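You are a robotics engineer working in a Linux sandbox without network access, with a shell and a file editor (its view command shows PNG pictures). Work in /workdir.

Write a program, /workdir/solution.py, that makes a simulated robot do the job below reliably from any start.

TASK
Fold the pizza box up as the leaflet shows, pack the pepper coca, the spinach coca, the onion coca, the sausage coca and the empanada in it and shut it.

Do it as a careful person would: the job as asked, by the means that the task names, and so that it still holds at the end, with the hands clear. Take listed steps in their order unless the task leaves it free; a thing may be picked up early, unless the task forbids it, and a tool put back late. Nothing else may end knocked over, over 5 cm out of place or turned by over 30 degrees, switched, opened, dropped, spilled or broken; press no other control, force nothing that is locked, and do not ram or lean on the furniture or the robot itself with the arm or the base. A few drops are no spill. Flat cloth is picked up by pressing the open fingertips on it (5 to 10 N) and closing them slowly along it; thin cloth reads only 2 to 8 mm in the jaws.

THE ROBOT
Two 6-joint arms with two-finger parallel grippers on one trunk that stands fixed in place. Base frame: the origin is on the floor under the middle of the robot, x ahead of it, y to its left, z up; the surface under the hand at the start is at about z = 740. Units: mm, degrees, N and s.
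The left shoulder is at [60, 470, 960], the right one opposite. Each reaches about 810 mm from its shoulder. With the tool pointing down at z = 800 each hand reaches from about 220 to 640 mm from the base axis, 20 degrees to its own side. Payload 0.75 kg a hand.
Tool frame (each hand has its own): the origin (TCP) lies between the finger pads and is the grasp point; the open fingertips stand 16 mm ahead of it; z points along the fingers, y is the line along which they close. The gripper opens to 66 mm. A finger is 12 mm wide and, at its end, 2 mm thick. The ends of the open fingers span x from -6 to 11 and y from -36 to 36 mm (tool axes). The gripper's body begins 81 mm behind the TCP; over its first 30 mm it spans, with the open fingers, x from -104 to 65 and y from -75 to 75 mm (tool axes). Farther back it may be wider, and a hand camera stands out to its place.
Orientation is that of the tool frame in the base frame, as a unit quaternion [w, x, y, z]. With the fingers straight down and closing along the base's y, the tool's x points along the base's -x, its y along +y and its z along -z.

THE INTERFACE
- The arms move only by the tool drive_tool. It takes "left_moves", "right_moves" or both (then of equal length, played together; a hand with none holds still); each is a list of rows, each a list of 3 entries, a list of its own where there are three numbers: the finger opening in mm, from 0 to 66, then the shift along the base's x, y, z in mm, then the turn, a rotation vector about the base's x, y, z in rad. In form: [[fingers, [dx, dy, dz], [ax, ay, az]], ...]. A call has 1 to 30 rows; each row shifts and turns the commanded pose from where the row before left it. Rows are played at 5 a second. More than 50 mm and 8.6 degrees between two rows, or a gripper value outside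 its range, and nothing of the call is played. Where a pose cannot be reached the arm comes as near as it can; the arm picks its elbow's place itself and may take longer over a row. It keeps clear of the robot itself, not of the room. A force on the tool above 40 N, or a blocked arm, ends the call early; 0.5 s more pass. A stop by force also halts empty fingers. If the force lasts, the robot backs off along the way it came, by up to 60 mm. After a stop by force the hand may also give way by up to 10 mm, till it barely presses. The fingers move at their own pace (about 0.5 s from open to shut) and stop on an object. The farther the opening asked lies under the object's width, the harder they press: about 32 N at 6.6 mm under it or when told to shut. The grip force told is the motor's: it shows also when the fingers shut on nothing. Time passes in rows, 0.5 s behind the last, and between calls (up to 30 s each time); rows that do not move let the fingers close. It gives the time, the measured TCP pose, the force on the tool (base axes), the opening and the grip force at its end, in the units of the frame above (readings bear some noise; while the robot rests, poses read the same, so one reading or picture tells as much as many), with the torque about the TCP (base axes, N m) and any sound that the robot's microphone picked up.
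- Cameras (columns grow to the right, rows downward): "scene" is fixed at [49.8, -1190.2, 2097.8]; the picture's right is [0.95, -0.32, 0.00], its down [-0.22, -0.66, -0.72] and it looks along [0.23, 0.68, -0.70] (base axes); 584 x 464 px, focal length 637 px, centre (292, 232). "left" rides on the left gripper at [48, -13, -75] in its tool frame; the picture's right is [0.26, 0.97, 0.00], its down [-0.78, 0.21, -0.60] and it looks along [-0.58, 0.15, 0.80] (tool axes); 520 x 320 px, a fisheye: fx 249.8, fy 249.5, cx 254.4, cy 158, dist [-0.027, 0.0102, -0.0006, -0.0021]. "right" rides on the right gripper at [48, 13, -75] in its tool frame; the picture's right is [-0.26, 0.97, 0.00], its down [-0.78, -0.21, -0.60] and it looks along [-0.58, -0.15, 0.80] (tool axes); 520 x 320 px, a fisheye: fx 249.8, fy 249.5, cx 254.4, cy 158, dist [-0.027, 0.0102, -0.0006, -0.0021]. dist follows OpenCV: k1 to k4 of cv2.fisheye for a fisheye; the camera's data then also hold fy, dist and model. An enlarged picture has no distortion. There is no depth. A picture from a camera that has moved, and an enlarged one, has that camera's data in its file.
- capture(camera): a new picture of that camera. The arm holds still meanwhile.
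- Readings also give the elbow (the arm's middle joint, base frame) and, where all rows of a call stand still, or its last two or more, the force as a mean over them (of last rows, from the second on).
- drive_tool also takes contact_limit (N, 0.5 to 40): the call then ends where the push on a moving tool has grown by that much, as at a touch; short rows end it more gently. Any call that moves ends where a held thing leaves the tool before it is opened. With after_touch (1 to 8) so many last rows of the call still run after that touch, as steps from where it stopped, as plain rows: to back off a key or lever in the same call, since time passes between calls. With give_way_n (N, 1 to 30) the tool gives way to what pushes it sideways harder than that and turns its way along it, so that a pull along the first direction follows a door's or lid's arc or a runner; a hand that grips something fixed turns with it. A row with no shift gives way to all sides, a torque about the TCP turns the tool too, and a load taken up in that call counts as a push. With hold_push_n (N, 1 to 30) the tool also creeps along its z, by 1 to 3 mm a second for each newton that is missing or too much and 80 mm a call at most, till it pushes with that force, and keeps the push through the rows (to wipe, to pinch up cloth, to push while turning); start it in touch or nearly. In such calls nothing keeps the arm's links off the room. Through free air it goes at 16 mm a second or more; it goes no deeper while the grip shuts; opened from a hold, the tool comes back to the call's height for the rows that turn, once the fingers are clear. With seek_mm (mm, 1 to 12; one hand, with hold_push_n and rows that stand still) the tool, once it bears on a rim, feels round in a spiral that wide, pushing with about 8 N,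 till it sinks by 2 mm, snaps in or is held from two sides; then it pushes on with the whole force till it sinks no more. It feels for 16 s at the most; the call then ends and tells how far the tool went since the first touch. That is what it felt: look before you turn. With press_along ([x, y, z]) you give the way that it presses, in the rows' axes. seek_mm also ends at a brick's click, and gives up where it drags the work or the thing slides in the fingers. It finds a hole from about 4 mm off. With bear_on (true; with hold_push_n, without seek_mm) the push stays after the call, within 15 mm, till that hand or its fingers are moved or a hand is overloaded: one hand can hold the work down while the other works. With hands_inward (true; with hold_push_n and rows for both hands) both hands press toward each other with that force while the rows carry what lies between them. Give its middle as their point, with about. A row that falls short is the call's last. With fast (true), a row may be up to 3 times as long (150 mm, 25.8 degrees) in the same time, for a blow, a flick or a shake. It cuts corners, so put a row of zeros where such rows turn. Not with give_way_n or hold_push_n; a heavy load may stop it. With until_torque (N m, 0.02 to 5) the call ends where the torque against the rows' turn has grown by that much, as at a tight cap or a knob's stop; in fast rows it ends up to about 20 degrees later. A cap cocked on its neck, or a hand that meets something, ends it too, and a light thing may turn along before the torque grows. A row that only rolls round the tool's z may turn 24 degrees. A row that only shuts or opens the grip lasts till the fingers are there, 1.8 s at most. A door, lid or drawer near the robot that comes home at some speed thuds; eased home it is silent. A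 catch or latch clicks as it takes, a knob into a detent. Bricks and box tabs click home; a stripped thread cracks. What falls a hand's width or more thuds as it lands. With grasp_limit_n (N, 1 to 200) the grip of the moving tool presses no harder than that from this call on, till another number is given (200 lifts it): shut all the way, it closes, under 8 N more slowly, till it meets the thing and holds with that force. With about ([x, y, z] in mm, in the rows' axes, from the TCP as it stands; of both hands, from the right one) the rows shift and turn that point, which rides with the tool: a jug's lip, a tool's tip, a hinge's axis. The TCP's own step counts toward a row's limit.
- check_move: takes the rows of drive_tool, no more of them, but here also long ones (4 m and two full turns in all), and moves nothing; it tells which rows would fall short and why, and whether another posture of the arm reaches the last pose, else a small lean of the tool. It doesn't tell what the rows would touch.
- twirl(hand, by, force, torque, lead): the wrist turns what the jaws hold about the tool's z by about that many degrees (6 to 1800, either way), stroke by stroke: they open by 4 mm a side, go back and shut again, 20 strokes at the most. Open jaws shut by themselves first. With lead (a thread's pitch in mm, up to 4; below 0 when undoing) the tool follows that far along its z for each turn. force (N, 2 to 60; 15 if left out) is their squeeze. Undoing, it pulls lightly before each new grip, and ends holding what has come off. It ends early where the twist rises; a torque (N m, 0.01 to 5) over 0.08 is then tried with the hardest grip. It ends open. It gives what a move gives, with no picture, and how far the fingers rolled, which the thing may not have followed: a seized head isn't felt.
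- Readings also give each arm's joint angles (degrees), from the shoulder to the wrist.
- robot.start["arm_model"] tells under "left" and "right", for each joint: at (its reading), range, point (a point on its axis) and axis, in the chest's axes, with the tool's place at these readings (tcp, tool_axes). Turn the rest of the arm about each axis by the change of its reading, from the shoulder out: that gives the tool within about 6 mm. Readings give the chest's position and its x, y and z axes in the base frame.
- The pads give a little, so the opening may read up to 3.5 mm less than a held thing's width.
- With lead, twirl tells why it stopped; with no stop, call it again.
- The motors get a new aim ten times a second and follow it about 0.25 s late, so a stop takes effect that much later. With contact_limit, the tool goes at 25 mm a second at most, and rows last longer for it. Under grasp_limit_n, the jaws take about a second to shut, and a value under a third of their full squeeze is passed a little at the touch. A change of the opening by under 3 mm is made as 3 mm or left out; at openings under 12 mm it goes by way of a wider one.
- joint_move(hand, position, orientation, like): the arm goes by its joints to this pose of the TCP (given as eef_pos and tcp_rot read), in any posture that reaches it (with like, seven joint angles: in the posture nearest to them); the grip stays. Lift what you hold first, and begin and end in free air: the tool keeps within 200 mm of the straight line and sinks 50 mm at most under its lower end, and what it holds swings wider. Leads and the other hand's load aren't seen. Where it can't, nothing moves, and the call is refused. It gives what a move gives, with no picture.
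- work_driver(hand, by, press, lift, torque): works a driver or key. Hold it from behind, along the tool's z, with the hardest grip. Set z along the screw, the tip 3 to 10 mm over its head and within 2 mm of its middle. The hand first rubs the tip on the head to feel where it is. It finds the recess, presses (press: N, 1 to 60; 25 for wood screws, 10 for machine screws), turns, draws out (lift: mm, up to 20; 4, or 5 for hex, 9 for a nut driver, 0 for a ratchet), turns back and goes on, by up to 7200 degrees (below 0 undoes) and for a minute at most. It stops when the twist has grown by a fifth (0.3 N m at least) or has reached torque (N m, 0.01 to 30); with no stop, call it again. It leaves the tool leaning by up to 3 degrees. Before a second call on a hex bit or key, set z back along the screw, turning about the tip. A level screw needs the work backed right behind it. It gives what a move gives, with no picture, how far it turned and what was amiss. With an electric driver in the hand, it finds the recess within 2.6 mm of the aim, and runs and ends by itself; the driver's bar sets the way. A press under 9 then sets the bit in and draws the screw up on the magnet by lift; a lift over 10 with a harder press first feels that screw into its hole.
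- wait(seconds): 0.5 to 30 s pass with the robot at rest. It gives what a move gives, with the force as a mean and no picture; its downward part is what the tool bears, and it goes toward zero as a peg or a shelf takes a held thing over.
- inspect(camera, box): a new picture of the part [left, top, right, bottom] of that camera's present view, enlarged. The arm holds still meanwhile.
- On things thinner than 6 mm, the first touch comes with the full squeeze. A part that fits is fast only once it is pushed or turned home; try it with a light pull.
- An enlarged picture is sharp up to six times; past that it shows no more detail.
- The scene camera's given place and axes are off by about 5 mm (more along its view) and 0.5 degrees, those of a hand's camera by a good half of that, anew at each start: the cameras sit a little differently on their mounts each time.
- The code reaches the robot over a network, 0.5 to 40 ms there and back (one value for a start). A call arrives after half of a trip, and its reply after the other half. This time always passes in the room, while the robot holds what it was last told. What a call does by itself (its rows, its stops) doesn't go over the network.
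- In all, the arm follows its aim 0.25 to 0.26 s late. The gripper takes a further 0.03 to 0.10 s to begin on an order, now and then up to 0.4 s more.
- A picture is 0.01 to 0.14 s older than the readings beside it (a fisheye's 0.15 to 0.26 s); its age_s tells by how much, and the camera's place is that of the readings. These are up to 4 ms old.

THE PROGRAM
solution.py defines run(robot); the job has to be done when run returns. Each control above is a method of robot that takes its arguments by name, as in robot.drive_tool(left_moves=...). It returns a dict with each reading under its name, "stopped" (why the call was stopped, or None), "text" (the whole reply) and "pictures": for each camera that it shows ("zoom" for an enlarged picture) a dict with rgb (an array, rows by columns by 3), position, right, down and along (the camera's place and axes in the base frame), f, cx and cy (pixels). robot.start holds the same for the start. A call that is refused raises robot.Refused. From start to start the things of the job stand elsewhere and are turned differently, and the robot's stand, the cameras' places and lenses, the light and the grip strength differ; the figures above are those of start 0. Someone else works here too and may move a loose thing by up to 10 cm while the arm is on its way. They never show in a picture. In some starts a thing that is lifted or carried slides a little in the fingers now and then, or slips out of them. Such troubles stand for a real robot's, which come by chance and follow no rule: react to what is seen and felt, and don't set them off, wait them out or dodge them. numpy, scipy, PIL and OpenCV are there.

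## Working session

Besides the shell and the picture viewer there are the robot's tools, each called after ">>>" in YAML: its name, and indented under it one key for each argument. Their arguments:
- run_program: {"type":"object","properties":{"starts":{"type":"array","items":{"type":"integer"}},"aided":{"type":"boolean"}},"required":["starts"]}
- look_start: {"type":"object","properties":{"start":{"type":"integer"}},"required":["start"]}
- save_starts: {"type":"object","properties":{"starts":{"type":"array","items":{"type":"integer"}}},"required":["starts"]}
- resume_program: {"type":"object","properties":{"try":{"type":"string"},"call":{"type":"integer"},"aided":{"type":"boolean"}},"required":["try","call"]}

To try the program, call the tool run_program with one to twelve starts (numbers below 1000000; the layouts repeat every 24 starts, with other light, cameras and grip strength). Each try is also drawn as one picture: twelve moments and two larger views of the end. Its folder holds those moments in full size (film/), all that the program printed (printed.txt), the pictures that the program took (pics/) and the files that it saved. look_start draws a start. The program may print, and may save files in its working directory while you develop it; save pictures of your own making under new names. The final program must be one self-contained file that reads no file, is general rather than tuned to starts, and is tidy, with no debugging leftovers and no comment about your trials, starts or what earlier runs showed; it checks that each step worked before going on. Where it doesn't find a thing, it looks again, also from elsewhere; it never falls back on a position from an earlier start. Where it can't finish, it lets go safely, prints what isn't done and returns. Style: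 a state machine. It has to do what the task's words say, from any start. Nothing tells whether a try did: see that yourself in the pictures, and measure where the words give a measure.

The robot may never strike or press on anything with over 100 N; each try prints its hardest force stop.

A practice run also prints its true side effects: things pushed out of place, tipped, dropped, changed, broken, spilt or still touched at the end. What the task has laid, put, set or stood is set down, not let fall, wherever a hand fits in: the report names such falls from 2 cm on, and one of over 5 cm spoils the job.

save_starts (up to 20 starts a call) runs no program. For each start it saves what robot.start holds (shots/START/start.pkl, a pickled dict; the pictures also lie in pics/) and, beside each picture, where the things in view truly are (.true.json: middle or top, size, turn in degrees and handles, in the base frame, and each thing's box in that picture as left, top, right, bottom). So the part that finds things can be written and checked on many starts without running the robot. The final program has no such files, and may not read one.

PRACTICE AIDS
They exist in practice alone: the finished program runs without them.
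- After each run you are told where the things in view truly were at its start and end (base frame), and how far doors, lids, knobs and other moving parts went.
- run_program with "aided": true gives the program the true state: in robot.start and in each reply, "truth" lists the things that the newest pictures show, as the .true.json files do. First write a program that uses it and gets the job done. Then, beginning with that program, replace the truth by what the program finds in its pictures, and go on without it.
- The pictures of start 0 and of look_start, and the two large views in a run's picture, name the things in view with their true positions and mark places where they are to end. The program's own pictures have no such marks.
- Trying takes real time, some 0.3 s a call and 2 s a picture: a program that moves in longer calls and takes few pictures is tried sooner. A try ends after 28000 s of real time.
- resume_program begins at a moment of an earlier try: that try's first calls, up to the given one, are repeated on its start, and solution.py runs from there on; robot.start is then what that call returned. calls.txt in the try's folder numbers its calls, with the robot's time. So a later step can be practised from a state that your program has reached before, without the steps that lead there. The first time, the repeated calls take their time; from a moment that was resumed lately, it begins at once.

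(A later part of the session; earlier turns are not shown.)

```bash
cd /workdir; cat dev/lib2.py
```

```text
import numpy as np, cv2
from scipy.spatial.transform import Rotation as Rot
from scipy import ndimage as ndi
np.set_printoptions(precision=1, suppress=True, linewidth=200)
def rv(v): return cv2.Rodrigues(np.asarray(v,float))[0]
def logR(R): return Rot.from_matrix(R).as_rotvec()
def unit(v): v=np.asarray(v,float); return v/(np.linalg.norm(v)+1e-12)
def rad(a): return np.radians(a)
X,Y,Z=np.eye(3); DOWN=np.diag([-1.,1,-1])
def frame(z,y):
    z=unit(z); y=np.asarray(y,float); y=unit(y-z*(y@z)); return np.c_[np.cross(y,z),y,z]
def lean(d,a): return unit(d)*np.sin(rad(a))-Z*np.cos(rad(a))
SH={'left':np.array([60,470,960.]),'right':np.array([60,-470,960.])}
def other(h): return 'left' if h=='right' else 'right'
def outward(h,P): d=np.array(P)-SH[h]; d[2]=0; return unit(d)
def natural(h,P,a):
    d=outward(h,P); return frame(lean(d,a),np.cross(Z,d))
def tipto(P,R,y=0.,x=2.5): return np.asarray(P,float)-R@np.array([x,y,16.])
FRIC=rad(np.array([.1,.68,.3,.2,.28,.2])); STIFF=np.degrees(np.array([.9,5,4,.2,1.3,.18]))*1000
def diff(a,b): return np.r_[a[0]-b[0],logR(a[1]@b[1].T)]
def plus(a,d): return a[0]+d[:3],rv(d[3:])@a[1]
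def mul(a,b): return a[0]+a[1]@b[0],a[1]@b[1]
def inv(a): return -a[1].T@a[0],a[1].T
class Kin:
    def __init__(s,m,chest=(0,0,960.)):
        k=[0,1,3,4,5,6]
        s.at=np.array(m['at'])[k]; s.rng=np.array(m['range'])[k]; s.pt=np.array(m['point'])[k]+chest
        s.ax=np.array([unit(m['axis'][i]) for i in k]); s.p0=np.array(m['tcp'])+chest
        u,_,vt=np.linalg.svd(np.array(m['tool_axes']).T); s.R0=u@vt
    def fk(s,q):
        R=np.eye(3); t=np.zeros(3); P=[];A=[]
        for i in range(6):
            P.append(R@s.pt[i]+t); A.append(R@s.ax[i])
            Ri=rv(s.ax[i]*rad(q[i]-s.at[i]))
            t=t+R@(s.pt[i]-Ri@s.pt[i]); R=R@Ri
        p=R@s.p0+t; A=np.array(A)
        return p,R@s.R0,np.r_[np.cross(A,p-np.array(P)).T,A.T]
    def ik(s,p,R,q0,it=40):
        q=np.array(q0,float); Wt=np.array([1,1,1,200,200,200.])
        for _ in range(it):
            pp,RR,J=s.fk(q)
            e=np.r_[p-pp,cv2.Rodrigues(R@RR.T)[0].ravel()]*Wt
            if np.linalg.norm(e)<0.05: break
            Jw=J*Wt[:,None]
            d=np.degrees(Jw.T@np.linalg.solve(Jw@Jw.T+100*np.eye(6),e))
            d*=min(1,15/max(abs(d).max(),1e-9)); q=np.clip(q+d,s.rng[:,0],s.rng[:,1])
        return q,np.linalg.norm(e),J
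    def shift(s,pose,q,dq): return mul(pose,mul(inv(s.fk(q)[:2]),s.fk(q+dq)[:2]))
# ---- cameras
def cam_pose(p):
    u,_,vt=np.linalg.svd(np.c_[p['right'],p['down'],p['along']]); return np.array(p['position'],float),u@vt
def project(p,X):
    if p.get('model')=='fisheye':
        r=np.hypot(X[...,0],X[...,1])+1e-9; t=np.arctan2(r,X[...,2]); k=p['dist']; t2=t*t
        s=t*(1+t2*(k[0]+t2*(k[1]+t2*(k[2]+t2*k[3]))))/r
        return np.stack([p['f']*X[...,0]*s+p['cx'],p['fy']*X[...,1]*s+p['cy']],-1)-0.5
    z=np.maximum(X[...,2],1e-3)
    return np.stack([p['f']*X[...,0]/z+p['cx'],p['f']*X[...,1]/z+p['cy']],-1)-0.5
def rays(p,px):
    px=np.asarray(px,float)+0.5; x=(px[...,0]-p['cx'])/p['f']; y=(px[...,1]-p['cy'])/p.get('fy',p['f'])
    if p.get('model')=='fisheye':
        d=np.hypot(x,y)+1e-9; t=d.copy(); k=p['dist']
        for _ in range(8): t2=t*t; t=d/(1+t2*(k[0]+t2*(k[1]+t2*(k[2]+t2*k[3]))))
        return np.stack([x/d*np.sin(t),y/d*np.sin(t),np.cos(t)],-1)
    v=np.stack([x,y,np.ones_like(x)],-1); return v/np.linalg.norm(v,axis=-1,keepdims=True)
def sample(im,px): return ndi.map_coordinates(im,[px[...,1],px[...,0]],order=1,mode='nearest')
HALF=[(0,-199.8),(38.5,-199.8),(38.5,-202.4),(71.5,-202.4),(71.5,-199.8),(95,-199.8),(98,-149.2),(98,-142.7),(104.5,-142.7),(104.5,-146.8),(141,-146.8),(150.9,-127),(150.9,-88.2),(152.7,-88.2),(152.7,88.2),(150.9,88.2),(150.9,127),(141,146.8),(104.5,146.8),(104.5,142.7),(97,142.7),(97,149),(108,152),(116,159),(124,169),(132,182),(139,196),(139,292.5),(97,308),(97,315.6),(92,315.6),(80,357.6),(0,357.6)]
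def outline(): h=np.array(HALF,float); return np.r_[h,h[-2:0:-1]*[-1,1]]
def sdf(poly,res=0.5,ext=(-260,260,-320,480)):
    W=int((ext[1]-ext[0])/res); H=int((ext[3]-ext[2])/res); m=np.zeros((H*2,W*2),np.uint8)
    cv2.fillPoly(m,[np.round(((poly-[ext[0],ext[2]])/res*2-.5)*16).astype(np.int32)],255,shift=4)
    d=(cv2.distanceTransform(255-m,cv2.DIST_L2,5)-cv2.distanceTransform(m,cv2.DIST_L2,5))*res/2+res/4
    d=cv2.resize(d,(W,H),interpolation=cv2.INTER_AREA); gy,gx=np.gradient(cv2.GaussianBlur(d,(0,0),1),res)
    return lambda P:[sample(a,(P[:,:2]-[ext[0],ext[2]])/res-.5) for a in (d,gx,gy)]
def card_edges(rgb):
    im=cv2.GaussianBlur(rgb.astype(np.float32),(0,0),0.8)+4; B=im[...,2]; red=np.log(im[...,0]/B)
    gx=cv2.Sobel(B,cv2.CV_32F,1,0)/8; gy=cv2.Sobel(B,cv2.CV_32F,0,1)/8; m=np.hypot(gx,gy)
    ys,xs=np.nonzero((m>4)&(m>0.07*B)); P=np.c_[xs,ys].astype(float); n=-np.c_[gx[ys,xs],gy[ys,xs]]/m[ys,xs,None]
    at=lambda a,t: sample(a,P+n*t)
    a,b,c=at(m,-1),at(m,0),at(m,1); ok=(b>=a)&(b>c); P,n,a,b,c=P[ok],n[ok],a[ok],b[ok],c[ok]
    P+=n*(0.5*(a-c)/(a-2*b+c))[:,None]
    ok=(at(red,6)-at(red,-3)>0.35)&(at(B,-3)>1.5*at(B,5))&(at(red,-3)<0.35)&(at(B,-3)>45)
    return P[ok],n[ok]
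def finger_lines(w):
    "points on the fingertips' silhouettes, a step along each line, and a point inside the finger"
    A=np.array([7.7,w/2,16]); B=np.array([-2.6,w/2,16]); P=[];T=[]
    for a,b,n in ((A+Y,A+Y+np.array([.2,.46,-1])*18,8),(A,B,6),(B,B+np.array([-.32,.09,-1])*25,8)):
        for t in np.linspace(.2,.85,n): P.append(a+(b-a)*t); T.append(unit(b-a))
    P=np.array(P); T=np.array(T); I=np.tile([2.5,w/2+2,6],(len(P),1)); m=[1,-1,1]
    return np.r_[P,P*m],np.r_[T,T*m],np.r_[I,I*m]
class Est:
    "joint offsets (deg) and camera mount (mm, deg) of each arm, and the box's place (mm, deg)"
    def __init__(s):
        s.x=np.zeros(27); s.P=np.diag(np.array(([1.2,1,1,2.5,2,1.5]+[3]*3+[.3]*3)*2+[300,300,90.])**2); s.f=sdf(outline())
    def o(s,h): return 0 if h=='left' else 12
    def box(s,x=None): x=s.x if x is None else x; return np.array([x[24],x[25],740.]),rv(Z*rad(x[26]))
    def loosen(s,mm,deg): s.P[24:,24:]+=np.diag([mm,mm,deg])**2
    def setbox(s,b,mm,deg): s.x[24:]=b; s.P[24:]=0; s.P[:,24:]=0; s.loosen(mm,deg)
    def mount(s,a,p,x):
        m=mul(inv(a.read()),cam_pose(p)); d=x[s.o(a.h)+6:][:6]; return plus(m,np.r_[d[:3],rad(d[3:])])
    def cam(s,a,p,x=None):
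        x=s.x if x is None else x
        return mul(inv(s.box(x)),mul(a.kin.shift(a.read(),a.q(),x[s.o(a.h):][:6]),s.mount(a,p,x)))
    def jac(s,f,idx):
        c=f(s.x); G=np.zeros((6,len(s.x)))
        for i in idx: x=s.x.copy(); x[i]+=.05; G[:,i]=diff(f(x),c)/.05
        return c,G
    def update(s,G,N,d,H):
        "d, H: the posterior mean of a pose offset and the measurement's information"
        S=G@s.P@G.T+N; K=s.P@G.T@np.linalg.inv(S); s.x=s.x+K@d
        s.P=s.P-K@(S-np.linalg.inv(np.linalg.inv(S)+H))@K.T
    def fingers(s,a,p):
        o=s.o(a.h); c0,G=s.jac(lambda x:s.mount(a,p,x),range(o+6,o+12)); N=np.diag([.25]*3+[.001]*3)**2; L=np.linalg.inv(G@s.P@G.T+N)
        P,T,I=finger_lines(a.g.r[a.h+'_width']); im=cv2.GaussianBlur(p['rgb'].astype(np.float32).max(2),(0,0),.7); d=np.zeros(6)
        def at(d):
            c=plus(c0,d); px=project(p,(P-c[0])@c[1]); t=project(p,(P+T-c[0])@c[1])-px; n=np.c_[t[:,1],-t[:,0]]; n/=np.linalg.norm(n,axis=1)[:,None]
            return px,n*np.sign(((px-project(p,(I-c[0])@c[1]))*n).sum(1))[:,None]
        if s.P[o+6,o+6]>2:
            best=-1e9; sh=np.stack(np.meshgrid(np.arange(-26,27),np.arange(-26,27)),-1).reshape(-1,1,2); lg=np.log(im+10)
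            for dr in (-7.5,-5,-2.5,0,2.5,5,7.5):
                e=np.r_[c0[1][:,2]*dr,0,0,0]; px,n=at(e); sc=np.clip(sample(lg,px+sh+n*1.5)-sample(lg,px+sh-n*1.5),-.5,.6).sum(1)
                if sc.max()>best: best=sc.max(); k=sh[sc.argmax(),0]; d=e-np.r_[c0[1][:,:2]@k*(105-dr)/p['f'],0,0,0]
        for r in (4,3,2,2):
            px,n=at(d); ts=np.arange(-r-1,r+1.1,.5); prof=sample(im,px[:,None]+n[:,None]*ts[:,None]); gr=prof[:,2:]-prof[:,:-2]
            k=gr[:,1:-1].argmax(1)+1; i=np.arange(len(px)); u,v,w=gr[i,k-1],gr[i,k],gr[i,k+1]; e=ts[k+1]+np.clip(.25*(u-w)/np.minimum(u-2*v+w,-1e-6),-.5,.5)
            J=np.stack([((at(d+h)[0]-px)*n).sum(1)/h.sum() for h in np.diag([.1]*3+[.001]*3)],1); W=(v>10)/(1+(e/(r/3))**2)**2/.6**2
            H=J.T@(J*W[:,None]); d=d+np.linalg.solve(H+L,J.T@(W*e)-L@d)
        good=((v>10)&(abs(e)<1)).sum()
        if good>24: s.update(G,N,d,H)
        return good
    def blank(s,a,p,keep=None):
        o=s.o(a.h); c0,G=s.jac(lambda x:s.cam(a,p,x),[*range(o,o+12),24,25,26]); N=np.diag([.5]*3+[.002]*3)**2; L=np.linalg.inv(G@s.P@G.T+N)
        P,n=card_edges(p['rgb']); r1=rays(p,P); r2=rays(p,P+n); d=np.zeros(6)
        for sc in (20,12,8,5,3,2,1.5,1,1):
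            for _ in range(3):
                c,R=plus(c0,d); w=r1@R.T; wz=np.minimum(w[:,2],-1e-3); t=(3-c[2])/wz; Q=c+w*t[:,None]
                w2=r2@R.T; M=(c+w2*((3-c[2])/np.minimum(w2[:,2],-1e-3))[:,None]-Q)[:,:2]
                e,gx,gy=s.f(Q); g=np.c_[gx,gy]; dot=(M*g).sum(1); g3=np.c_[g,-(g*w[:,:2]).sum(1)/wz]
                J=np.c_[g3,np.cross(w*t[:,None],g3)]; sig=np.maximum(abs(dot),t/p['f']); ok=(dot>0.3*np.linalg.norm(M,axis=1))&(wz<-0.15)
                if keep: ok&=keep(Q)
                r=e/sig; W=ok/(1+(r/sc)**2)**2/sig**2/(5*max(1,sc)); H=J.T@(J*W[:,None]); d-=np.linalg.solve(H+L,J.T@(W*e)+L@d)
        inl=(ok&(abs(r)<1.5)).sum()
        if inl>100: s.update(G,N,d,H)
        return inl,len(P),d
# ---- motion
class Arm:
    def __init__(s,g,h,model):
        s.g=g; s.h=h; s.kin=Kin(model); s.cmd=s.read(); s.des=s.read(); s.lag=np.zeros(6); s.bias=np.zeros(6); s.force=np.zeros(3)
        w=g.r[h+'_width']; s.w=66. if w>60 else (0. if w<2 else w)
    def read(s):
        r=s.g.r; q=r[s.h+'_tcp_rot']; return np.array(r[s.h+'_eef_pos'],float), Rot.from_quat([q[1],q[2],q[3],q[0]]).as_matrix()
    def dq(s): return s.g.e.x[s.g.e.o(s.h):][:6]
    def pose(s): return s.kin.shift(s.read(),s.q(),s.dq())
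    def q(s): return np.array(s.g.r[s.h+'_joint angles'])[[0,1,3,4,5,6]]
    def F(s): return np.array(s.g.r[s.h+'_contact_force'])
    def plan(s,way,step,turn):
        "way: tuples (p,R,w,force) of the true tool pose; returns list of (row,state)"
        dq=s.dq(); q,_,J=s.kin.ik(*s.des,s.q()); des=s.kin.shift(s.des,q,dq); q=q+dq
        cmd=s.cmd; lag=s.lag.copy(); w=s.w; F=s.force; out=[]
        for wp in way:
            wp=list(wp)+[None]*(4-len(wp))
            tgt=(des[0] if wp[0] is None else np.array(wp[0],float), des[1] if wp[1] is None else wp[1]); w=w if wp[2] is None else wp[2]
            F1=F if wp[3] is None else np.array(wp[3],float)
            d=diff(tgt,des); n=max(1,int(np.ceil(max(np.linalg.norm(d[:3])/step,np.degrees(np.linalg.norm(d[3:]))/turn,np.linalg.norm(F1-F)/5)-1e-6)))
            for i in range(1,n+1):
                x=plus(des,d*i/n); q1,_,J=s.kin.ik(*x,q,8); Fi=F+(F1-F)*i/n
                lag=np.clip(lag+(q1-q)/0.06,-1,1); q=q1; x=s.kin.shift(x,q,-dq)
                tau=J.T@np.r_[Fi,np.cross(x[1][:,2]*16,Fi)]
                c=plus(x,s.bias+J@(FRIC*lag+tau/STIFF)); dd=diff(c,cmd)
                m=int(np.ceil(max(np.linalg.norm(dd[:3])/49,np.degrees(np.linalg.norm(dd[3:]))/8.5,1e-6)))
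                for k in range(m):
                    cmd=plus(cmd,dd/m); out.append(([float(w),(dd[:3]/m).tolist(),(dd[3:]/m).tolist()],(cmd,x,lag,w,Fi)))
            des=tgt; F=F1
        return out
    def aim(s): return s.kin.shift(s.des,s.q(),s.dq())
    def miss(s): r=s.read(); return s.des[0]-r[0]+(s.des[1]-r[1])[:,2]*16
    def needed(s,n=3,gain=.8,cap=14):
        "the push that would make up for what the fingertip lags behind its aim (n=2: level only)"
        J=s.kin.fk(s.q())[2]; J=J[:3]+np.cross(J[3:].T,s.read()[1][:,2]*16).T; C=(J/STIFF)@J.T; F=s.force.copy()
        F[:n]+=gain*np.linalg.solve(C[:n,:n]+.15*np.eye(n),s.miss()[:n]); F[:n]*=min(1,cap/max(np.linalg.norm(F[:n]),1e-6)); return F
    def learn(s):
        m=s.read(); J=s.kin.fk(s.q())[2]
        s.bias=diff(s.cmd,m)-J@(FRIC*s.lag); s.des=m
LOG=[]; PICS=[]; MARKS={}; RESUME=None
def done():
    import pickle; pickle.dump((LOG,PICS),open('log.pkl','wb')); pickle.dump(MARKS,open('marks.pkl','wb')); print(' '*1600)
class Abort(Exception): pass
def run(robot):
    try: main(Rig(robot),robot)
    except Abort: pass
    finally: done()
class Rig:
    strict=True
    def __init__(s,robot):
        s.robot=robot; s.r=robot.start; s.T={}; s.n=0; s.note(s.r); s.e=Est()
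        s.m={}; s.skip=None
        if s.r.get('time',0)>0.5:
            import pickle; MARKS.update(pickle.load(open(f'/workdir/runs/{RESUME[0]}/marks.pkl','rb'))); k=MARKS[RESUME[1]]; s.skip=RESUME[1]
            s.model,s.scene,s.n,s.e.x,s.e.P,s.m,s.r=k['g']; s.T={**k['T'],**s.T}; s.box()
        else: s.model=s.r['arm_model']; s.scene=s.r['pictures']['scene']
        s.a={h:Arm(s,h,s.model[h]) for h in SH}; s.L=s.a['left']; s.R=s.a['right']
        if s.skip:
            for h in SH: s.a[h].__dict__.update(k[h])
    def stages(s,*L):
        import copy
        for name,f in L:
            if s.skip:
                if s.skip==name: s.skip=None
                continue
            f(); s.ang('== '+name)
            MARKS[name]=copy.deepcopy({'g':(s.model,s.scene,s.n,s.e.x,s.e.P,s.m,{k:v for k,v in s.r.items() if k!='pictures'}),'T':s.T,**{h:{k:v for k,v in s.a[h].__dict__.items() if k not in('g','kin')} for h in SH}})
    def note(s,r):
        if 'left_eef_pos' in r: s.r=r
        for t in r.get('truth',[]) or []: s.T[t['name'].replace('pizza box ','')]=t
        s.fresh={t['name'].replace('pizza box ','') for t in r.get('truth',[]) or []}
        return r
    def go(s,left=None,right=None,step=30,turn=6,free=False,late=False,**kw):
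        pl={h:s.a[h].plan(w,step,turn) for h,w in (('left',left),('right',right)) if w}
        for h,v in pl.items():
            if late: v.append(([v[-1][0][0],[0,0,0],[0,0,0]],v[-1][1])); ws=[s.a[h].w]+[x[0][0] for x in v]; v[:]=[([float(w),*x[0][1:]],x[1][:3]+(w,x[1][4])) for x,w in zip(v,ws)]
        n=max(map(len,pl.values()))
        for h,v in pl.items(): v+=[([v[-1][0][0],[0,0,0],[0,0,0]],v[-1][1])]*(n-len(v))
        for i in range(0,n,30):
            r=s.note(s.robot.drive_tool(**{h+'_moves':[x[0] for x in v[i:i+30]] for h,v in pl.items()},**kw)); s.n+=1
            bad=False
            for h,v in pl.items():
                a=s.a[h]; a.cmd,a.des,a.lag,a.w,a.force=v[i:i+30][-1][1]
                short=[r[k] for k in r if k.startswith(h+' hand out')]
                if r['stopped'] or short: a.cmd=a.read(); a.des=a.read(); a.force=np.zeros(3); bad=True; print('!!',s.n,h,r['stopped'] and r['stopped'][:70],short)
            snd=[l for l in r['text'].split('\n') if 'sound' in l or 'click' in l or 'heard' in l]
            if snd: print('SOUND',s.n,snd)
            LOG.append(({k:v for k,v in r.items() if k not in('pictures',)},{h:(s.a[h].cmd,s.a[h].des,s.a[h].lag,s.a[h].force) for h in SH}))
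            if bad and s.strict: raise Abort()
            if bad: return False
        s.err={h:diff(s.a[h].read(),s.a[h].des) for h in pl}
        if free:
            for h in pl: s.a[h].learn()
        return True
    def mv(s,h,*way,**kw): return s.go(**{h:list(way)},**kw)
    def ang(s,tag=''):
        short=lambda n:''.join(w[0] for w in n.split()).upper()
        b=s.T['pizza box']
        print(s.n,tag,'box',*map(int,b['centre']),int(b['yaw']),b['tilt'] or '',' '.join(f"{short(n)}={t['now']:.1f}" for n,t in s.T.items() if 'now' in t and abs(t['now'])>0.4 and n in s.fresh))
    def cap(s,cam):
        s.n+=1; p=s.note(s.robot.capture(camera=cam))['pictures'][cam]; PICS.append((cam,p,{k:v for k,v in s.r.items() if k not in('pictures','truth')},dict(s.T),s.e.x.copy())); return p
    def look(s,h,keep=None,say=False):
        p=s.cap(h); a=s.a[h]; k=s.e.fingers(a,p) if a.w>30 else 0; n,m,d=s.e.blank(a,p,keep); s.box()
        if say: print(s.n,'look',h,k,n,m,d[:3],np.degrees(d[3:]))
    def zoom(s,p,size=300):
        c=s.scene; X=np.array(p)-c['position']; z=X@c['along']; x=c['f']*(X@c['right'])/z+c['cx']; y=c['f']*(X@c['down'])/z+c['cy']; r=c['f']*size/z/2
        s.n+=1
        return s.note(s.robot.inspect(camera='scene',box=[int(max(0,x-r)),int(max(0,y-r*.8)),int(min(584,x+r)),int(min(464,y+r*.8))]))['pictures']['zoom']
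    def truebox(s):
        b=s.T['pizza box']; s.e.setbox([*b['centre'][:2],b['yaw']],.5,.3); s.box()
    def box(s): s.C,s.B=s.e.box(); s.U,s.V=s.B[:,0],s.B[:,1]
    def W(s,u,v,z): return s.C+s.B@np.array([u,v,z],float)
    def tip(s,h,side=0):
        p,R=s.a[h].pose(); return s.B.T@(p+R@[2.5,side*s.r[h+'_width']/2,16]-s.C)
    def st(s,h,side=0,tag=''): s.ang(f"{tag} tip{s.tip(h,side)} F{s.B.T@s.a[h].F()}")
    def st2(s,h,tag=''): s.ang(f"{tag} {s.tip(h,1)}{s.tip(h,-1)} w{s.r[h+'_width']:.1f} F{s.B.T@s.a[h].F()}")
PARK={'left':np.array([300,380,960.]),'right':np.array([300,-380,960.])}
def calibrate(g,hands=SH,say=False):
    g.truebox(); g.go(left=[(PARK['left'],DOWN)],right=[(PARK['right'],DOWN)],free=True,step=45)
    for h in hands:
        sg=1 if h=='left' else -1; C=min((g.W(u,v,0) for u in(-40,0,40) for v in range(-100,260,20)),key=lambda P:abs(np.hypot(*(P-SH[h])[:2])-470)+abs(P[0]-380)/3)
        for d,a,roll in (((-20,50,120),0,0),((30,20,110),15,-50),((0,0,90),15,50)):
            P=C+np.array(d)*[1,sg,1]; R=natural(h,P,a)@rv(Z*rad(roll)*sg)
            g.mv(h,(P,R,66),(None,),free=True,step=45,turn=8); g.look(h,say=say)
        g.mv(h,(PARK[h],DOWN),free=True,step=45,turn=8)
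        if say: print(g.e.x[g.e.o(h):][:12],g.e.x[24:])
def settle(g,h,p,R,w=None,n=2,step=10):
    for _ in range(n): g.mv(h,(p,R,w),step=step,free=True)
def press(g,h,P,R,y=0,force=10,w=None,hover=60):
    T=tipto(P,R,y)
    g.mv(h,(T+Z*hover,R,w),(T+Z*25,),free=True); g.mv(h,(T+Z*6,),step=8,free=True)
    g.mv(h,(T-Z*1,),(None,None,None,-Z*force),step=4)
def release(g,h,up=80):
    a=g.a[h]; g.mv(h,(None,None,None,[0,0,0]),(a.aim()[0]+Z*up,),free=True)
def chisel(d,a,D405):
    R=frame(lean(d,a),d)
    if R[:,0]@D405>0: R=frame(lean(d,a),-np.asarray(d))
    return R,-np.sign(R[2,1])
```

```bash
cd /workdir; for f in geom fold plan drag tray e13 e14 fake; do echo "#### $f"; cat dev/$f.py; done; cat b.sh last.sh mont.py
```

```text
#### geom
from scipy.spatial import cKDTree
def _box(x,y,z,s=12):
    ax=[np.linspace(a,b,max(2,int((b-a)/s)+2)) for a,b in (x,y,z)]
    G=np.stack(np.meshgrid(*ax),-1).reshape(-1,3)
    m=np.zeros(len(G),bool)
    for i,(a,b) in enumerate((x,y,z)): m|=(G[:,i]==a)|(G[:,i]==b)
    return G[m]
def fingers(w):
    P=[]
    for sg in (1,-1):
        for d in np.linspace(0,97,14):
            t=min(d,60); xa,xb=-4-t*.36,8+t*.36; yi=w/2+max(0,d-25)*.1; yo=w/2+2+t*.37
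            for x in np.linspace(xa,xb,3 if d<30 else 5): P+=[[x,sg*yi,16-d],[x,sg*yo,16-d]]
    return np.array(P)
BODY={h:np.r_[_box((-22,22),(-75,75),(-111,-81)),_box((-33,33),(-30,30),(-111,-81)),_box((36,62),(s*13-12,s*13+12),(-88,-63)),_box((-104,-40),(-21,21),(-150,-95)),_box((-35,28),(-22,22),(-215,-111))] for h,s in (('left',-1),('right',1))}
def armcloud(h,kin,q,w):
    p,R,J=kin.fk(q); P=np.r_[fingers(w),BODY[h]]@R.T+p
    Rr=np.eye(3); t=np.zeros(3)
    for i in range(2):
        Ri=rv(kin.ax[i]*rad(q[i]-kin.at[i])); t=t+Rr@(kin.pt[i]-Ri@kin.pt[i]); Rr=Rr@Ri
    el=Rr@kin.pt[2]+t; wr=p-R[:,2]*200; d=unit(wr-el); a=unit(np.cross(d,Z)); b=np.cross(a,d)
    ring=np.array([a*np.cos(t)+b*np.sin(t) for t in np.arange(8)*np.pi/4])*32
    return np.r_[P,(np.linspace(el,wr+d*15,14)[:,None]+ring).reshape(-1,3)]
def platform_gap(P):
    return np.sqrt(np.maximum(P[:,0]-170,0)**2+np.maximum(np.maximum(P[:,2]-833,770-P[:,2]),0)**2).min()
def gap(A,B): return cKDTree(A).query(B)[0].min()
#### fold
FAKE=False; QUIET=False
def bite_path(L,d,a0,tmax,goal):
    "(tilt, opening, squeeze, flap angle) with one fingertip anchored d inside the crease"
    A=np.array([-d,1.5]); e=lambda a:np.array([np.cos(rad(a)),np.sin(rad(a))])
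    edge=lambda a:L*e(a)+1.5*e(a-90)-A
    hc=max(edge(a0)[1],-2.4); out=[]; a=a0; t=0
    while a0<36 and t<tmax:
        a+=2; D=edge(a); t=np.degrees(np.arctan2(D[1],D[0])-np.arcsin(hc/np.linalg.norm(D)))
        out.append((t,D@e(t)-.09*max(hc,0),4,a))
    if a0>=36 or a-t>40:
        while a<tmax+84:
            a+=2; D=edge(a); t=t if a0<36 else min(tmax,tmax*(a-a0)/max(104-a0,20)); out.append((t,min(66,D@e(t)-.09*(D@e(t+90))),1.5,a))
        if d>.74*L:
            r=(A+out[-1][1]*e(t))@e(a)
            while a<goal:
                a+=2; D=r*e(a)+1.5*e(a-90)-A; t=np.degrees(np.arctan2(D[1],D[0]))
                if edge(a)@e(t)-.09*(edge(a)@e(t+90))*-1<1: break
                out.append((t,np.linalg.norm(D),1.5,a))
    return out
def thin(path,dt=4,dw=3.2):
    out=[path[0]]
    for p in path[1:-1]:
        if abs(p[0]-out[-1][0])>=dt or abs(p[1]-out[-1][1])>=dw: out.append(p)
    return out+[path[-1]]
def bear(g,h,want):
    "press down until the arm reads about this force"
    a=g.a[h]; N=-a.force[2]
    for k in range(3):
        e=want-a.F()[2]
        if abs(e)<3 or FAKE: break
        N+=.7*e; g.mv(h,(None,None,None,-Z*N))
    return N
class Fold:
    def __init__(s,g,h,hinge,out,L,name,lean0=0):
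        s.g=g; s.h=h; s.a=g.a[h]; s.hinge=hinge; s.out=np.array(out,float); s.L=L; s.name=name; s.lean0=lean0; s.skew=6 if lean0 else 0; s.frame()
    def frame(s):
        g=s.g; s.o=g.B@s.out; s.ax=np.cross(s.o,Z); s.H=g.W(*s.hinge,0); d=outward(s.h,s.H)
        z=lean(s.ax*np.sign(s.ax@d),s.lean0); s.R0=frame(z,s.o)
        if s.R0[:,0]@-d<0: s.R0=frame(z,-s.o)
        s.so=np.sign(s.R0[:,1]@s.o); k=-1 if s.R0[2,0]>0 else 1; s.xc=2.5+5*k*min(1,s.lean0/3)
        s.R0=rv(-Z*rad(s.skew)*np.sign(np.cross(Z,s.R0[:,0]*k)@s.o))@s.R0
    def R(s,t): return rv(s.ax*rad(t))@s.R0
    def at(s,I,t,w,sq=0,F=None): return tipto(I,s.R(t),-s.so*w/2,s.xc),s.R(t),max(w-sq,0),F
    def share(s):
        "the part of the push that the outer fingertip bears"
        F=s.a.F(); M=np.array(s.g.r[s.h+'_moment'])*1000+np.cross(Z*16,F); return .5+M@s.ax/max(F[2],8)/s.g.r[s.h+'_width']
    def say(s,tag):
        if FAKE or QUIET and tag[:2] not in('of','ov'): return
        g=s.g; b=g.T['pizza box']; B=rv(Z*rad(b['yaw'])); H=np.array([*b['centre'][:2],740])+B@[*s.hinge,0]; p,R=s.a.pose(); w=g.r[s.h+'_width']
        I,O=[p+R@[2.5,k*s.so*w/2,16]-H for k in (-1,1)]
        print(f"{g.n} {tag} ({I@s.o:.0f},{I[2]:.1f}) ({O@s.o:.0f},{O[2]:.1f}) w{w:.1f} g{g.r[s.h+'_grip_force']:.0f} F{s.a.F()@s.o:.0f},{s.a.F()[2]:.0f} a={g.T[s.name]['now']:.0f} box",*map(int,b['centre'][:2]),int(b['yaw']))
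    def bite(s,a0,goal=160,tmax=40,first=False):
        g,h=s.g,s.h; flat=a0<5; d=min(66-s.L*np.cos(rad(a0))-1.5*np.sin(rad(a0))-(4 if a0<10 else 3.5),s.L+2); t0=-2.2 if flat else -1.5
        s.frame(); hov=max(12,s.L*np.sin(rad(a0))+10)
        if first: g.mv(h,s.at(s.H-s.o*d+Z*70,t0,66),free=True,step=45,turn=8); g.e.loosen(4,2); g.look(h)
        g.truebox(); s.frame(); I=s.H-s.o*d+Z*3
        g.mv(h,s.at(I+Z*hov,t0,66),free=True); g.mv(h,s.at(I+Z*hov,t0,66),s.at(I+Z*6,t0,66),free=True,step=12)
        g.mv(h,s.at(I,t0,66),(None,None,None,-Z*10),step=3); N=bear(g,h,26 if flat else 21)
        path=thin(bite_path(s.L,d,a0,tmax,goal)); F=-Z*N-s.o*2; sq=9 if flat else 6
        g.mv(h,s.at(I,t0,path[0][1],sq if a0<36 else 1.5,F),(None,),late=True,grasp_limit_n=11); s.say(f'shut d={d:.0f}')
        p1=[p for p in path if p[2]>2]; p2=[p for p in path if p[2]<2]
        if p1: g.mv(h,*[s.at(I,t,w,(sq if t<3 else 18 if flat else 10) if a-t<36 else 3) for t,w,_,a in p1],turn=8); s.say(f'turn {p1[-1][3]:.0f}')
        if p2:
            g.mv(h,*[s.at(I,t,w,k,F-Z*max(0,a-125)/7) for t,w,k,a in p2],(None,),(None,),turn=8,late=True,grasp_limit_n=20); s.say(f'over {p2[-1][3]:.0f}')
        t,w=path[-1][:2]; n=max(int((66-w)/6),3)
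        g.mv(h,(None,None,None,-Z*5),*[s.at(I,t+(10-t)*(k/n)**2,w+(66-w)*min(1,k/(n-1))) for k in range(1,n+1)],(None,None,None,[0,0,0]),s.at(I+Z*15,5,66),turn=8,late=True)
        g.mv(h,s.at(I+Z*(s.L*np.sin(rad(min(90,.63*path[-1][3])))+10),0,66),free=True); s.say('off')
        return .63*path[-1][3]-10.5 if FAKE else g.T[s.name]['now']
    def run(s,goal=160,enough=84,most=8):
        a=0
        for k in range(most):
            a=s.bite(a,goal,first=k==0)
            if a>enough: break
        release(s.g,s.h,50)
#### plan
HULL=np.array([[x,y,z] for x in(-22,22) for y in(-75,75) for z in(-111,-96,-81)]+[[x,y,z] for x in(-104,-40) for y in(-21,21) for z in(-150,-122,-95)]+[[62,y,z] for y in(-25,25) for z in(-88,-63)],float)
def margin(a,poses,why=False):
    "how comfortably the arm holds these poses, in a row; below 0 it cannot"
    d=poses[0][0]-SH[a.h]; q=np.array([np.degrees(np.arctan2(d[1],d[0]))*np.sign(a.kin.ax[0][2]),35,90,0,55,0.]); M=[]
    q[0]=a.kin.at[0]+(np.degrees(np.arctan2(d[1],d[0]))-np.degrees(np.arctan2(*(a.kin.p0-SH[a.h])[1::-1])))*np.sign(a.kin.ax[0][2])
    for p,R,*_ in poses:
        q,e,_=a.kin.ik(p,R,q+a.dq()*0,50); r=q-a.dq(); P=HULL@R.T+p
        gap=np.hypot(np.maximum(P[:,0]-170,0),np.maximum(P[:,2]-833,0)).min()
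        M.append([(67-r[1])/5,(r[2]-20)/8,(r[4]-14)/8,(120-r[4])/5,(165-abs(r[3]))/10,(165-abs(r[5]))/10,(gap-8)/6,(P[:,2].min()-752)/6,(1-e)*5 if e>1 else 9])
    M=np.min(M,0)
    return (M.min(),['shoulder','elbow','sing','wrist','roll3','roll5','platform','table','reach'][M.argmin()]) if why else M.min()
def fold_poses(f):
    f.frame(); return [f.at(f.H-f.o*d+Z*3,t,w) for d,t,w in((10,0,66),(10,20,60),(10,40,57),(46,40,35),(46,20,60),(46,0,66))]
def best_fold(g,mid,out,L,name,span,hands=SH,say=False):
    out=np.array(out,float); al=np.cross(Z,out)[:2]; best=[]
    for h in hands:
        for k in (0,-.5,.5,-1,1):
            for ln in (6,12,18):
                f=Fold(g,h,np.array(mid)+al*k*span,out,L,name,ln); m,w=margin(g.a[h],fold_poses(f),True)
                best.append((min(m,1.2)-ln/40-abs(k)/5,len(best),f,m,w))
    _,_,f,m,w=max(best)
    if say: print(name,f.h,f.hinge,f.lean0,round(m,1),w)
    return f,m
FOLDS={'right side':((101.5,0),X,51.2,65),'left side':((-101.5,0),-X,51.2,65),'right lid wing':((97,245),X,42,35),'left lid wing':((-97,245),-X,42,35),'lid flap':((0,315.6),Y,42,55)}
def fold(g,name,**k):
    mid,out,L,span=FOLDS[name]; return best_fold(g,mid,out,L,name,span,**k)
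#### drag
def best_press(g,h,spots,boxes,w=0):
    best=[]
    for uv in spots:
        for a in (0,12,24,36):
            P=[np.array([b[0],b[1],743.])+rv(Z*rad(b[2]))@[*uv,0] for b in boxes]; R=natural(h,np.mean(P,0),a)
            m=margin(g.a[h],[(tipto(p,R),R) for p in P]); best.append((min(m,1.5)-a/40-len(best)/100,len(best),uv,R))
    return max(best)[2:]
def drag(g,goal,N=9):
    b0=g.e.x[24:].copy(); goal=np.array(goal,float); goal[2]=b0[2]+(goal[2]-b0[2]+180)%360-180
    if np.linalg.norm((goal-b0)*[1,1,3])<8: return
    front='left' if g.V[1]<0 else 'right'; S={}
    for h,spots in ((front,[(0,-70),(60,-70),(-60,-70),(0,-120),(60,-120),(-60,-120)]),(other(front),[(0,230),(60,230),(-60,230),(0,290),(60,290),(-60,290)])):
        S[h]=best_press(g,h,spots,(b0,goal))
    def at(h,k,z=0):
        b=b0+(goal-b0)*k; return tipto(np.array([b[0],b[1],743.+z])+rv(Z*rad(b[2]))@[*S[h][0],0],S[h][1])
    both=lambda f,**kw:g.go(**{h:f(h) for h in SH},**kw)
    both(lambda h:[(at(h,0,90),S[h][1],0),(at(h,0,25),)],free=True,step=45,turn=8); both(lambda h:[(at(h,0,6),)],step=10,free=True)
    both(lambda h:[(at(h,0,-1),),(None,None,None,-Z*N)],step=4)
    far=max(np.linalg.norm(at(h,1)-at(h,0)) for h in SH); n=int(far/8)+2
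    push=lambda h:unit(at(h,1)-at(h,0))*N*.5*min(1,np.linalg.norm(at(h,1)-at(h,0))/10)-Z*N
    both(lambda h:[(at(h,k/n,-1),None,None,push(h)) for k in range(1,n+1)]+[(None,)]); g.ang('dragged')
    for _ in range(3):
        if max(np.linalg.norm(g.a[h].miss()[:2]) for h in SH)<3: break
        both(lambda h:[(None,None,None,g.a[h].needed(2,.9,12)),(None,)]); g.ang(f'fix {g.L.miss()} {g.R.miss()}')
    both(lambda h:[(None,None,None,-Z*N),(None,None,None,[0,0,0]),(at(h,1,10),),(at(h,1,120),)],free=True,step=40); g.ang('up')
    if FAKE: g.T['pizza box'].update(centre=[*goal[:2],741],yaw=goal[2])
def park(g,*hands): g.go(**{h:[(np.r_[g.a[h].aim()[0][:2],max(g.a[h].aim()[0][2],880)],),(PARK[h],DOWN,66)] for h in hands},free=True,step=45,turn=8)
#### tray
def posture(a,poses):
    d=poses[0][0]-SH[a.h]; q=np.array([0,35,90,0,55,0.]); Q=[]
    q[0]=a.kin.at[0]+(np.degrees(np.arctan2(d[1],d[0]))-np.degrees(np.arctan2(*(a.kin.p0-SH[a.h])[1::-1])))*np.sign(a.kin.ax[0][2])
    for p,R,*_ in poses: q=a.kin.ik(p,R,q,50)[0]; Q.append(q)
    return Q
def clouds(a,poses): return np.concatenate([armcloud(a.h,a.kin,q,p[2]) for q,p in zip(posture(a,poses),poses)])
def hold(g,h,uv,work,want=20):
    "press the base down, leaning clear of the other hand's poses"
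    a=g.a[h]; tree=cKDTree(clouds(g.a[other(h)],work)); P=g.W(*uv,3); best=[]; d0=outward(h,P)
    for ln in (10,20,30,40):
        for az in (0,-30,30,-60,60):
            for roll in (0,-45,45):
                d=rv(Z*rad(az))@d0; R=frame(lean(d,ln),np.cross(Z,d))@rv(Z*rad(roll)); way=[(tipto(P+Z*90,R),R,0),(tipto(P,R),R,0)]; m=margin(a,way)
                if m>.2: c=tree.query(clouds(a,way[1:]))[0].min(); best.append((min(m,1)+min(c-30,30)/15-ln/60-abs(roll)/300,len(best),R,(ln,az,roll,round(m,1),round(c))))
    _,_,R,info=max(best); print('hold',info); T=tipto(P,R)
    g.mv(h,(T+Z*110,R,0),(T+Z*25,),free=True,step=45,turn=8); g.mv(h,(T+Z*6,),step=10,free=True)
    g.mv(h,(T,),(None,None,None,-Z*10),step=4); bear(g,h,want)
def ear_way(g,h,su,sv,side,goal,ln):
    P0=g.W(su*101.5,sv*88.2,1.5); up=g.B@[su*np.cos(rad(side)),0,np.sin(rad(side))]; out=g.V*sv; inw=-g.U*su; R=natural(h,P0,ln)
    at=lambda e,z=0:(tipto(P0+up*32+Z*z+42*(out*np.cos(rad(e))+inw*np.sin(rad(e))),R),R,0)
    return at
def ear(g,h,su,sv,goal=150):
    name=f"{'right' if su>0 else 'left'} {'back' if sv>0 else 'front'} ear"; a=g.a[h]
    side=85 if FAKE else g.T[name.split()[0]+' side']['now']
    at=max(((min(margin(a,[f(e) for e in(-40,45,130)]),1)-ln/40,ln,f) for ln in(0,8,16) for f in[ear_way(g,h,su,sv,side,goal,ln)]))[2]
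    g.mv(h,at(-42,70),free=True,step=45,turn=8); g.mv(h,at(-42),free=True,step=20)
    for es in (range(-30,61,15),range(75,goal-30,15),[goal-16],[goal-16]):
        g.mv(h,*[at(e)+(a.needed(3,.6,5) if es[0]>0 and k==0 else None,) for k,e in enumerate(es)]); g.ang(f'{name} {es[-1]} {a.miss()}')
    g.mv(h,*[at(e)+([0,0,0],) for e in range(goal-35,40,-20)],at(45,70),free=True); g.ang('off')
def ears(g,h,sv):
    g.truebox(); work=[ear_way(g,h,su,sv,85,150,8)(e) for su in(1,-1) for e in(90,135)]
    hold(g,other(h),(0,-sv*62),work,18)
    for su in (1,-1): g.truebox(); ear(g,h,su,sv)
    park(g,h); release(g,other(h),100)
#### e13
QUIET=True
def main(g,robot):
    def place(): g.truebox(); drag(g,(388,15,180)); park(g,*SH); g.cap('left'); g.truebox()
    def F(name,**kw):
        def f(): g.truebox(); k,m=fold(g,name,say=True); k.run(**kw); park(g,k.h)
        return f
    g.stages(('cal',lambda:calibrate(g)),('place',place),('near',F('right side',goal=155,enough=79)),('far',F('left side',goal=155,enough=79)),('place2',place),('fears',lambda:ears(g,'left',-1)),('bears',lambda:ears(g,'right',1)))
RESUME=('031_start21','place')
#### e14
def trial(s,grip=15,t0=-3.8,first=False,P=8):
    g,h=s.g,s.h; s.frame(); d=62.5-s.L
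    if first: g.mv(h,s.at(s.H-s.o*d+Z*70,t0,66),free=True,step=45,turn=8); g.e.loosen(4,2); g.look(h)
    g.truebox(); s.frame(); I=s.H-s.o*d+Z*4; hov=12
    g.mv(h,s.at(I+Z*hov,t0,66),free=True); g.mv(h,s.at(I+Z*hov,t0,66),s.at(I+Z*6,t0,66),free=True,step=12)
    g.mv(h,s.at(I,t0,66),(None,None,None,-Z*10),step=3); N=bear(g,h,24); out=f'{h[0]} sh'; t=t0; I=I-Z
    for k in range(8):
        sh=s.share(); out+=f' {sh:.1f}'
        if sh<.45: break
        t+=.35; g.mv(h,s.at(I,t,66))
    w=s.L+d; g.mv(h,s.at(I,t,w,9,-Z*N-s.o*P/2),(None,),(None,),late=True,grasp_limit_n=grip); out+=f' F{s.a.F()[2]:.0f} w{g.r[h+"_width"]:.0f}:'
    def z(): p,R=s.a.pose(); return (p+R@[s.xc,s.so*g.r[h+'_width']/2,16])[2]-740
    z0=z()
    for t in (1,6,11,16,21,28):
        g.mv(h,s.at(I-s.o*(t+3)*.3,t,w-t/10,15,-Z*N-s.o*P)); a=g.T[s.name]['now'] if not FAKE else 9; out+=f" {z()-z0-s.L*np.sin(rad(a)):.1f}/{g.r[h+'_grip_force']:.0f}/{g.r[h+'_width']:.0f}"
        if a<1 or FAKE: break
    p,R=s.a.pose(); I=p+R@[s.xc,-s.so*g.r[h+'_width']/2,16]
    g.mv(h,s.at(I,t,g.r[h+'_width'],15,-Z*N),(None,None,None,-Z*5),s.at(I,t,66),(None,),(None,None,None,[0,0,0]),s.at(I+Z*30,5,66)); print(out,f't={t} a={a:.0f}',g.T['pizza box']['centre'][:2])
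def main(g,robot):
    def t():
        g.strict=False
        for name in ('left lid wing','lid flap','right side','left side','right lid wing'):
            g.truebox(); k,m=fold(g,name); print(name,k.lean0,round(m,1),end=' ')
            if m>0: trial(k,first=True); park(g,k.h)
    g.stages(('place',0),('t',t))
RESUME=('034_start21','place')
#### fake
import sys,pickle,json
st=int(sys.argv[1]); src=sys.argv[2] if len(sys.argv)>2 else 'solution.py'
G={}; exec(open('/workdir/dev/lib2.py').read(),G); exec(open('/workdir/dev/geom.py').read(),G); globals().update(G)
class Fake:
    class Refused(Exception): pass
    def __init__(s,st):
        s.start=pickle.load(open(f'/workdir/shots/{st}/start.pkl','rb')); T={}
        for c in ['scene','left','right']:
            for t in json.load(open(f'/workdir/shots/{st}/pics/000_{c}.true.json'))['things']: T[t['name']]=t
        s.start['truth']=list(T.values()); s.k={h:Kin(s.start['arm_model'][h]) for h in SH}; s.q={h:s.k[h].at.copy() for h in SH}
        s.c={h:s.k[h].fk(s.q[h])[:2] for h in SH}; s.w={h:66 for h in SH}; s.n=0
    def reply(s):
        r={'stopped':None,'text':'','truth':s.start['truth'],'pictures':{c:s.start['pictures']['scene'] for c in ('left','right','scene','zoom')}}
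        for h in SH:
            p,R,_=s.k[h].fk(s.q[h]); q=Rot.from_matrix(R).as_quat()
            r.update({h+'_eef_pos':p,h+'_tcp_rot':q[[3,0,1,2]],h+'_contact_force':[0,0,0],h+'_width':max(s.w[h],50 if s.w[h]==45 else 0),h+'_grip_force':0,h+'_moment':[0,0,0],h+'_joint angles':np.insert(s.q[h],2,0)})
        return r
    def drive_tool(s,left_moves=None,right_moves=None,**kw):
        s.n+=1; mv={h:m for h,m in (('left',left_moves),('right',right_moves)) if m}; W={}
        def warn(k,v): W[k]=min(W.get(k,1e9),round(float(v)))
        for i in range(len(next(iter(mv.values())))):
            for h,m in mv.items():
                s.w[h]=m[i][0]; s.c[h]=plus(s.c[h],np.r_[m[i][1],m[i][2]]); q,e,_=s.k[h].ik(*s.c[h],s.q[h],60); s.q[h]=q
                if e>1: warn(h+' reach',-e)
                if abs(q[4])<12: warn(h+' singular',abs(q[4]))
                if q[2]<22: warn(h+' elbow',q[2])
                if max(abs(q[3]),abs(q[5]))>168: warn(h+' roll',175-max(abs(q[3]),abs(q[5])))
            C={h:armcloud(h,s.k[h],s.q[h],s.w[h]) for h in SH}
            d=gap(C['left'],C['right'])
            if d<35: warn('arms',d)
            for h in mv:
                d=platform_gap(C[h])
                if d<12: warn(h+' platform',d)
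                z=C[h][240:,2].min()-740
                if z<15: warn(h+' body height',z)
        if W: print('   WARN',s.n,W)
        return s.reply()
    def capture(s,**k): s.n+=1; return s.reply()
    inspect=capture; wait=capture
if __name__=='__main__':
    S={'START':st}; exec(open(src).read(),S); S['done']=lambda:0; S['FAKE']=True
    S['Rig'].ang=lambda *a:0; S['Rig'].look=lambda *a,**k:0; S['FRIC']*=0; S['STIFF']*=1e6
    S['run'](Fake(st))
cd /workdir; cat dev/lib2.py dev/geom.py dev/fold.py dev/plan.py dev/drag.py dev/tray.py "$@" > solution.py
# usage: last.sh [cols scale] : prints last run's log and makes view/a.png
R=$(ls -d runs/* | tail -1); grep -v '^ *$' $R/printed.txt | cut -c1-170 | tail -${3:-60}
python3 mont.py view/a.png ${1:-3} ${2:-0.8} $(ls $R/pics/*.png | grep -v /000_)
import sys, cv2, numpy as np
# usage: mont.py out cols scale files...
out,cols,sc=sys.argv[1],int(sys.argv[2]),float(sys.argv[3])
ims=[]
for f in sys.argv[4:]:
    im=cv2.imread(f); im=cv2.resize(im,None,fx=sc,fy=sc,interpolation=cv2.INTER_CUBIC if sc>1 else cv2.INTER_AREA)
    cv2.putText(im,f.split('/')[-1][:-4],(3,14),0,0.5,(0,255,255),1); ims.append(im)
H=max(i.shape[0] for i in ims); W=max(i.shape[1] for i in ims)
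rows=(len(ims)+cols-1)//cols
m=np.zeros((H*rows,W*cols,3),np.uint8)
for k,i in enumerate(ims): m[k//cols*H:k//cols*H+i.shape[0],k%cols*W:k%cols*W+i.shape[1]]=i
cv2.imwrite(out,m)
```

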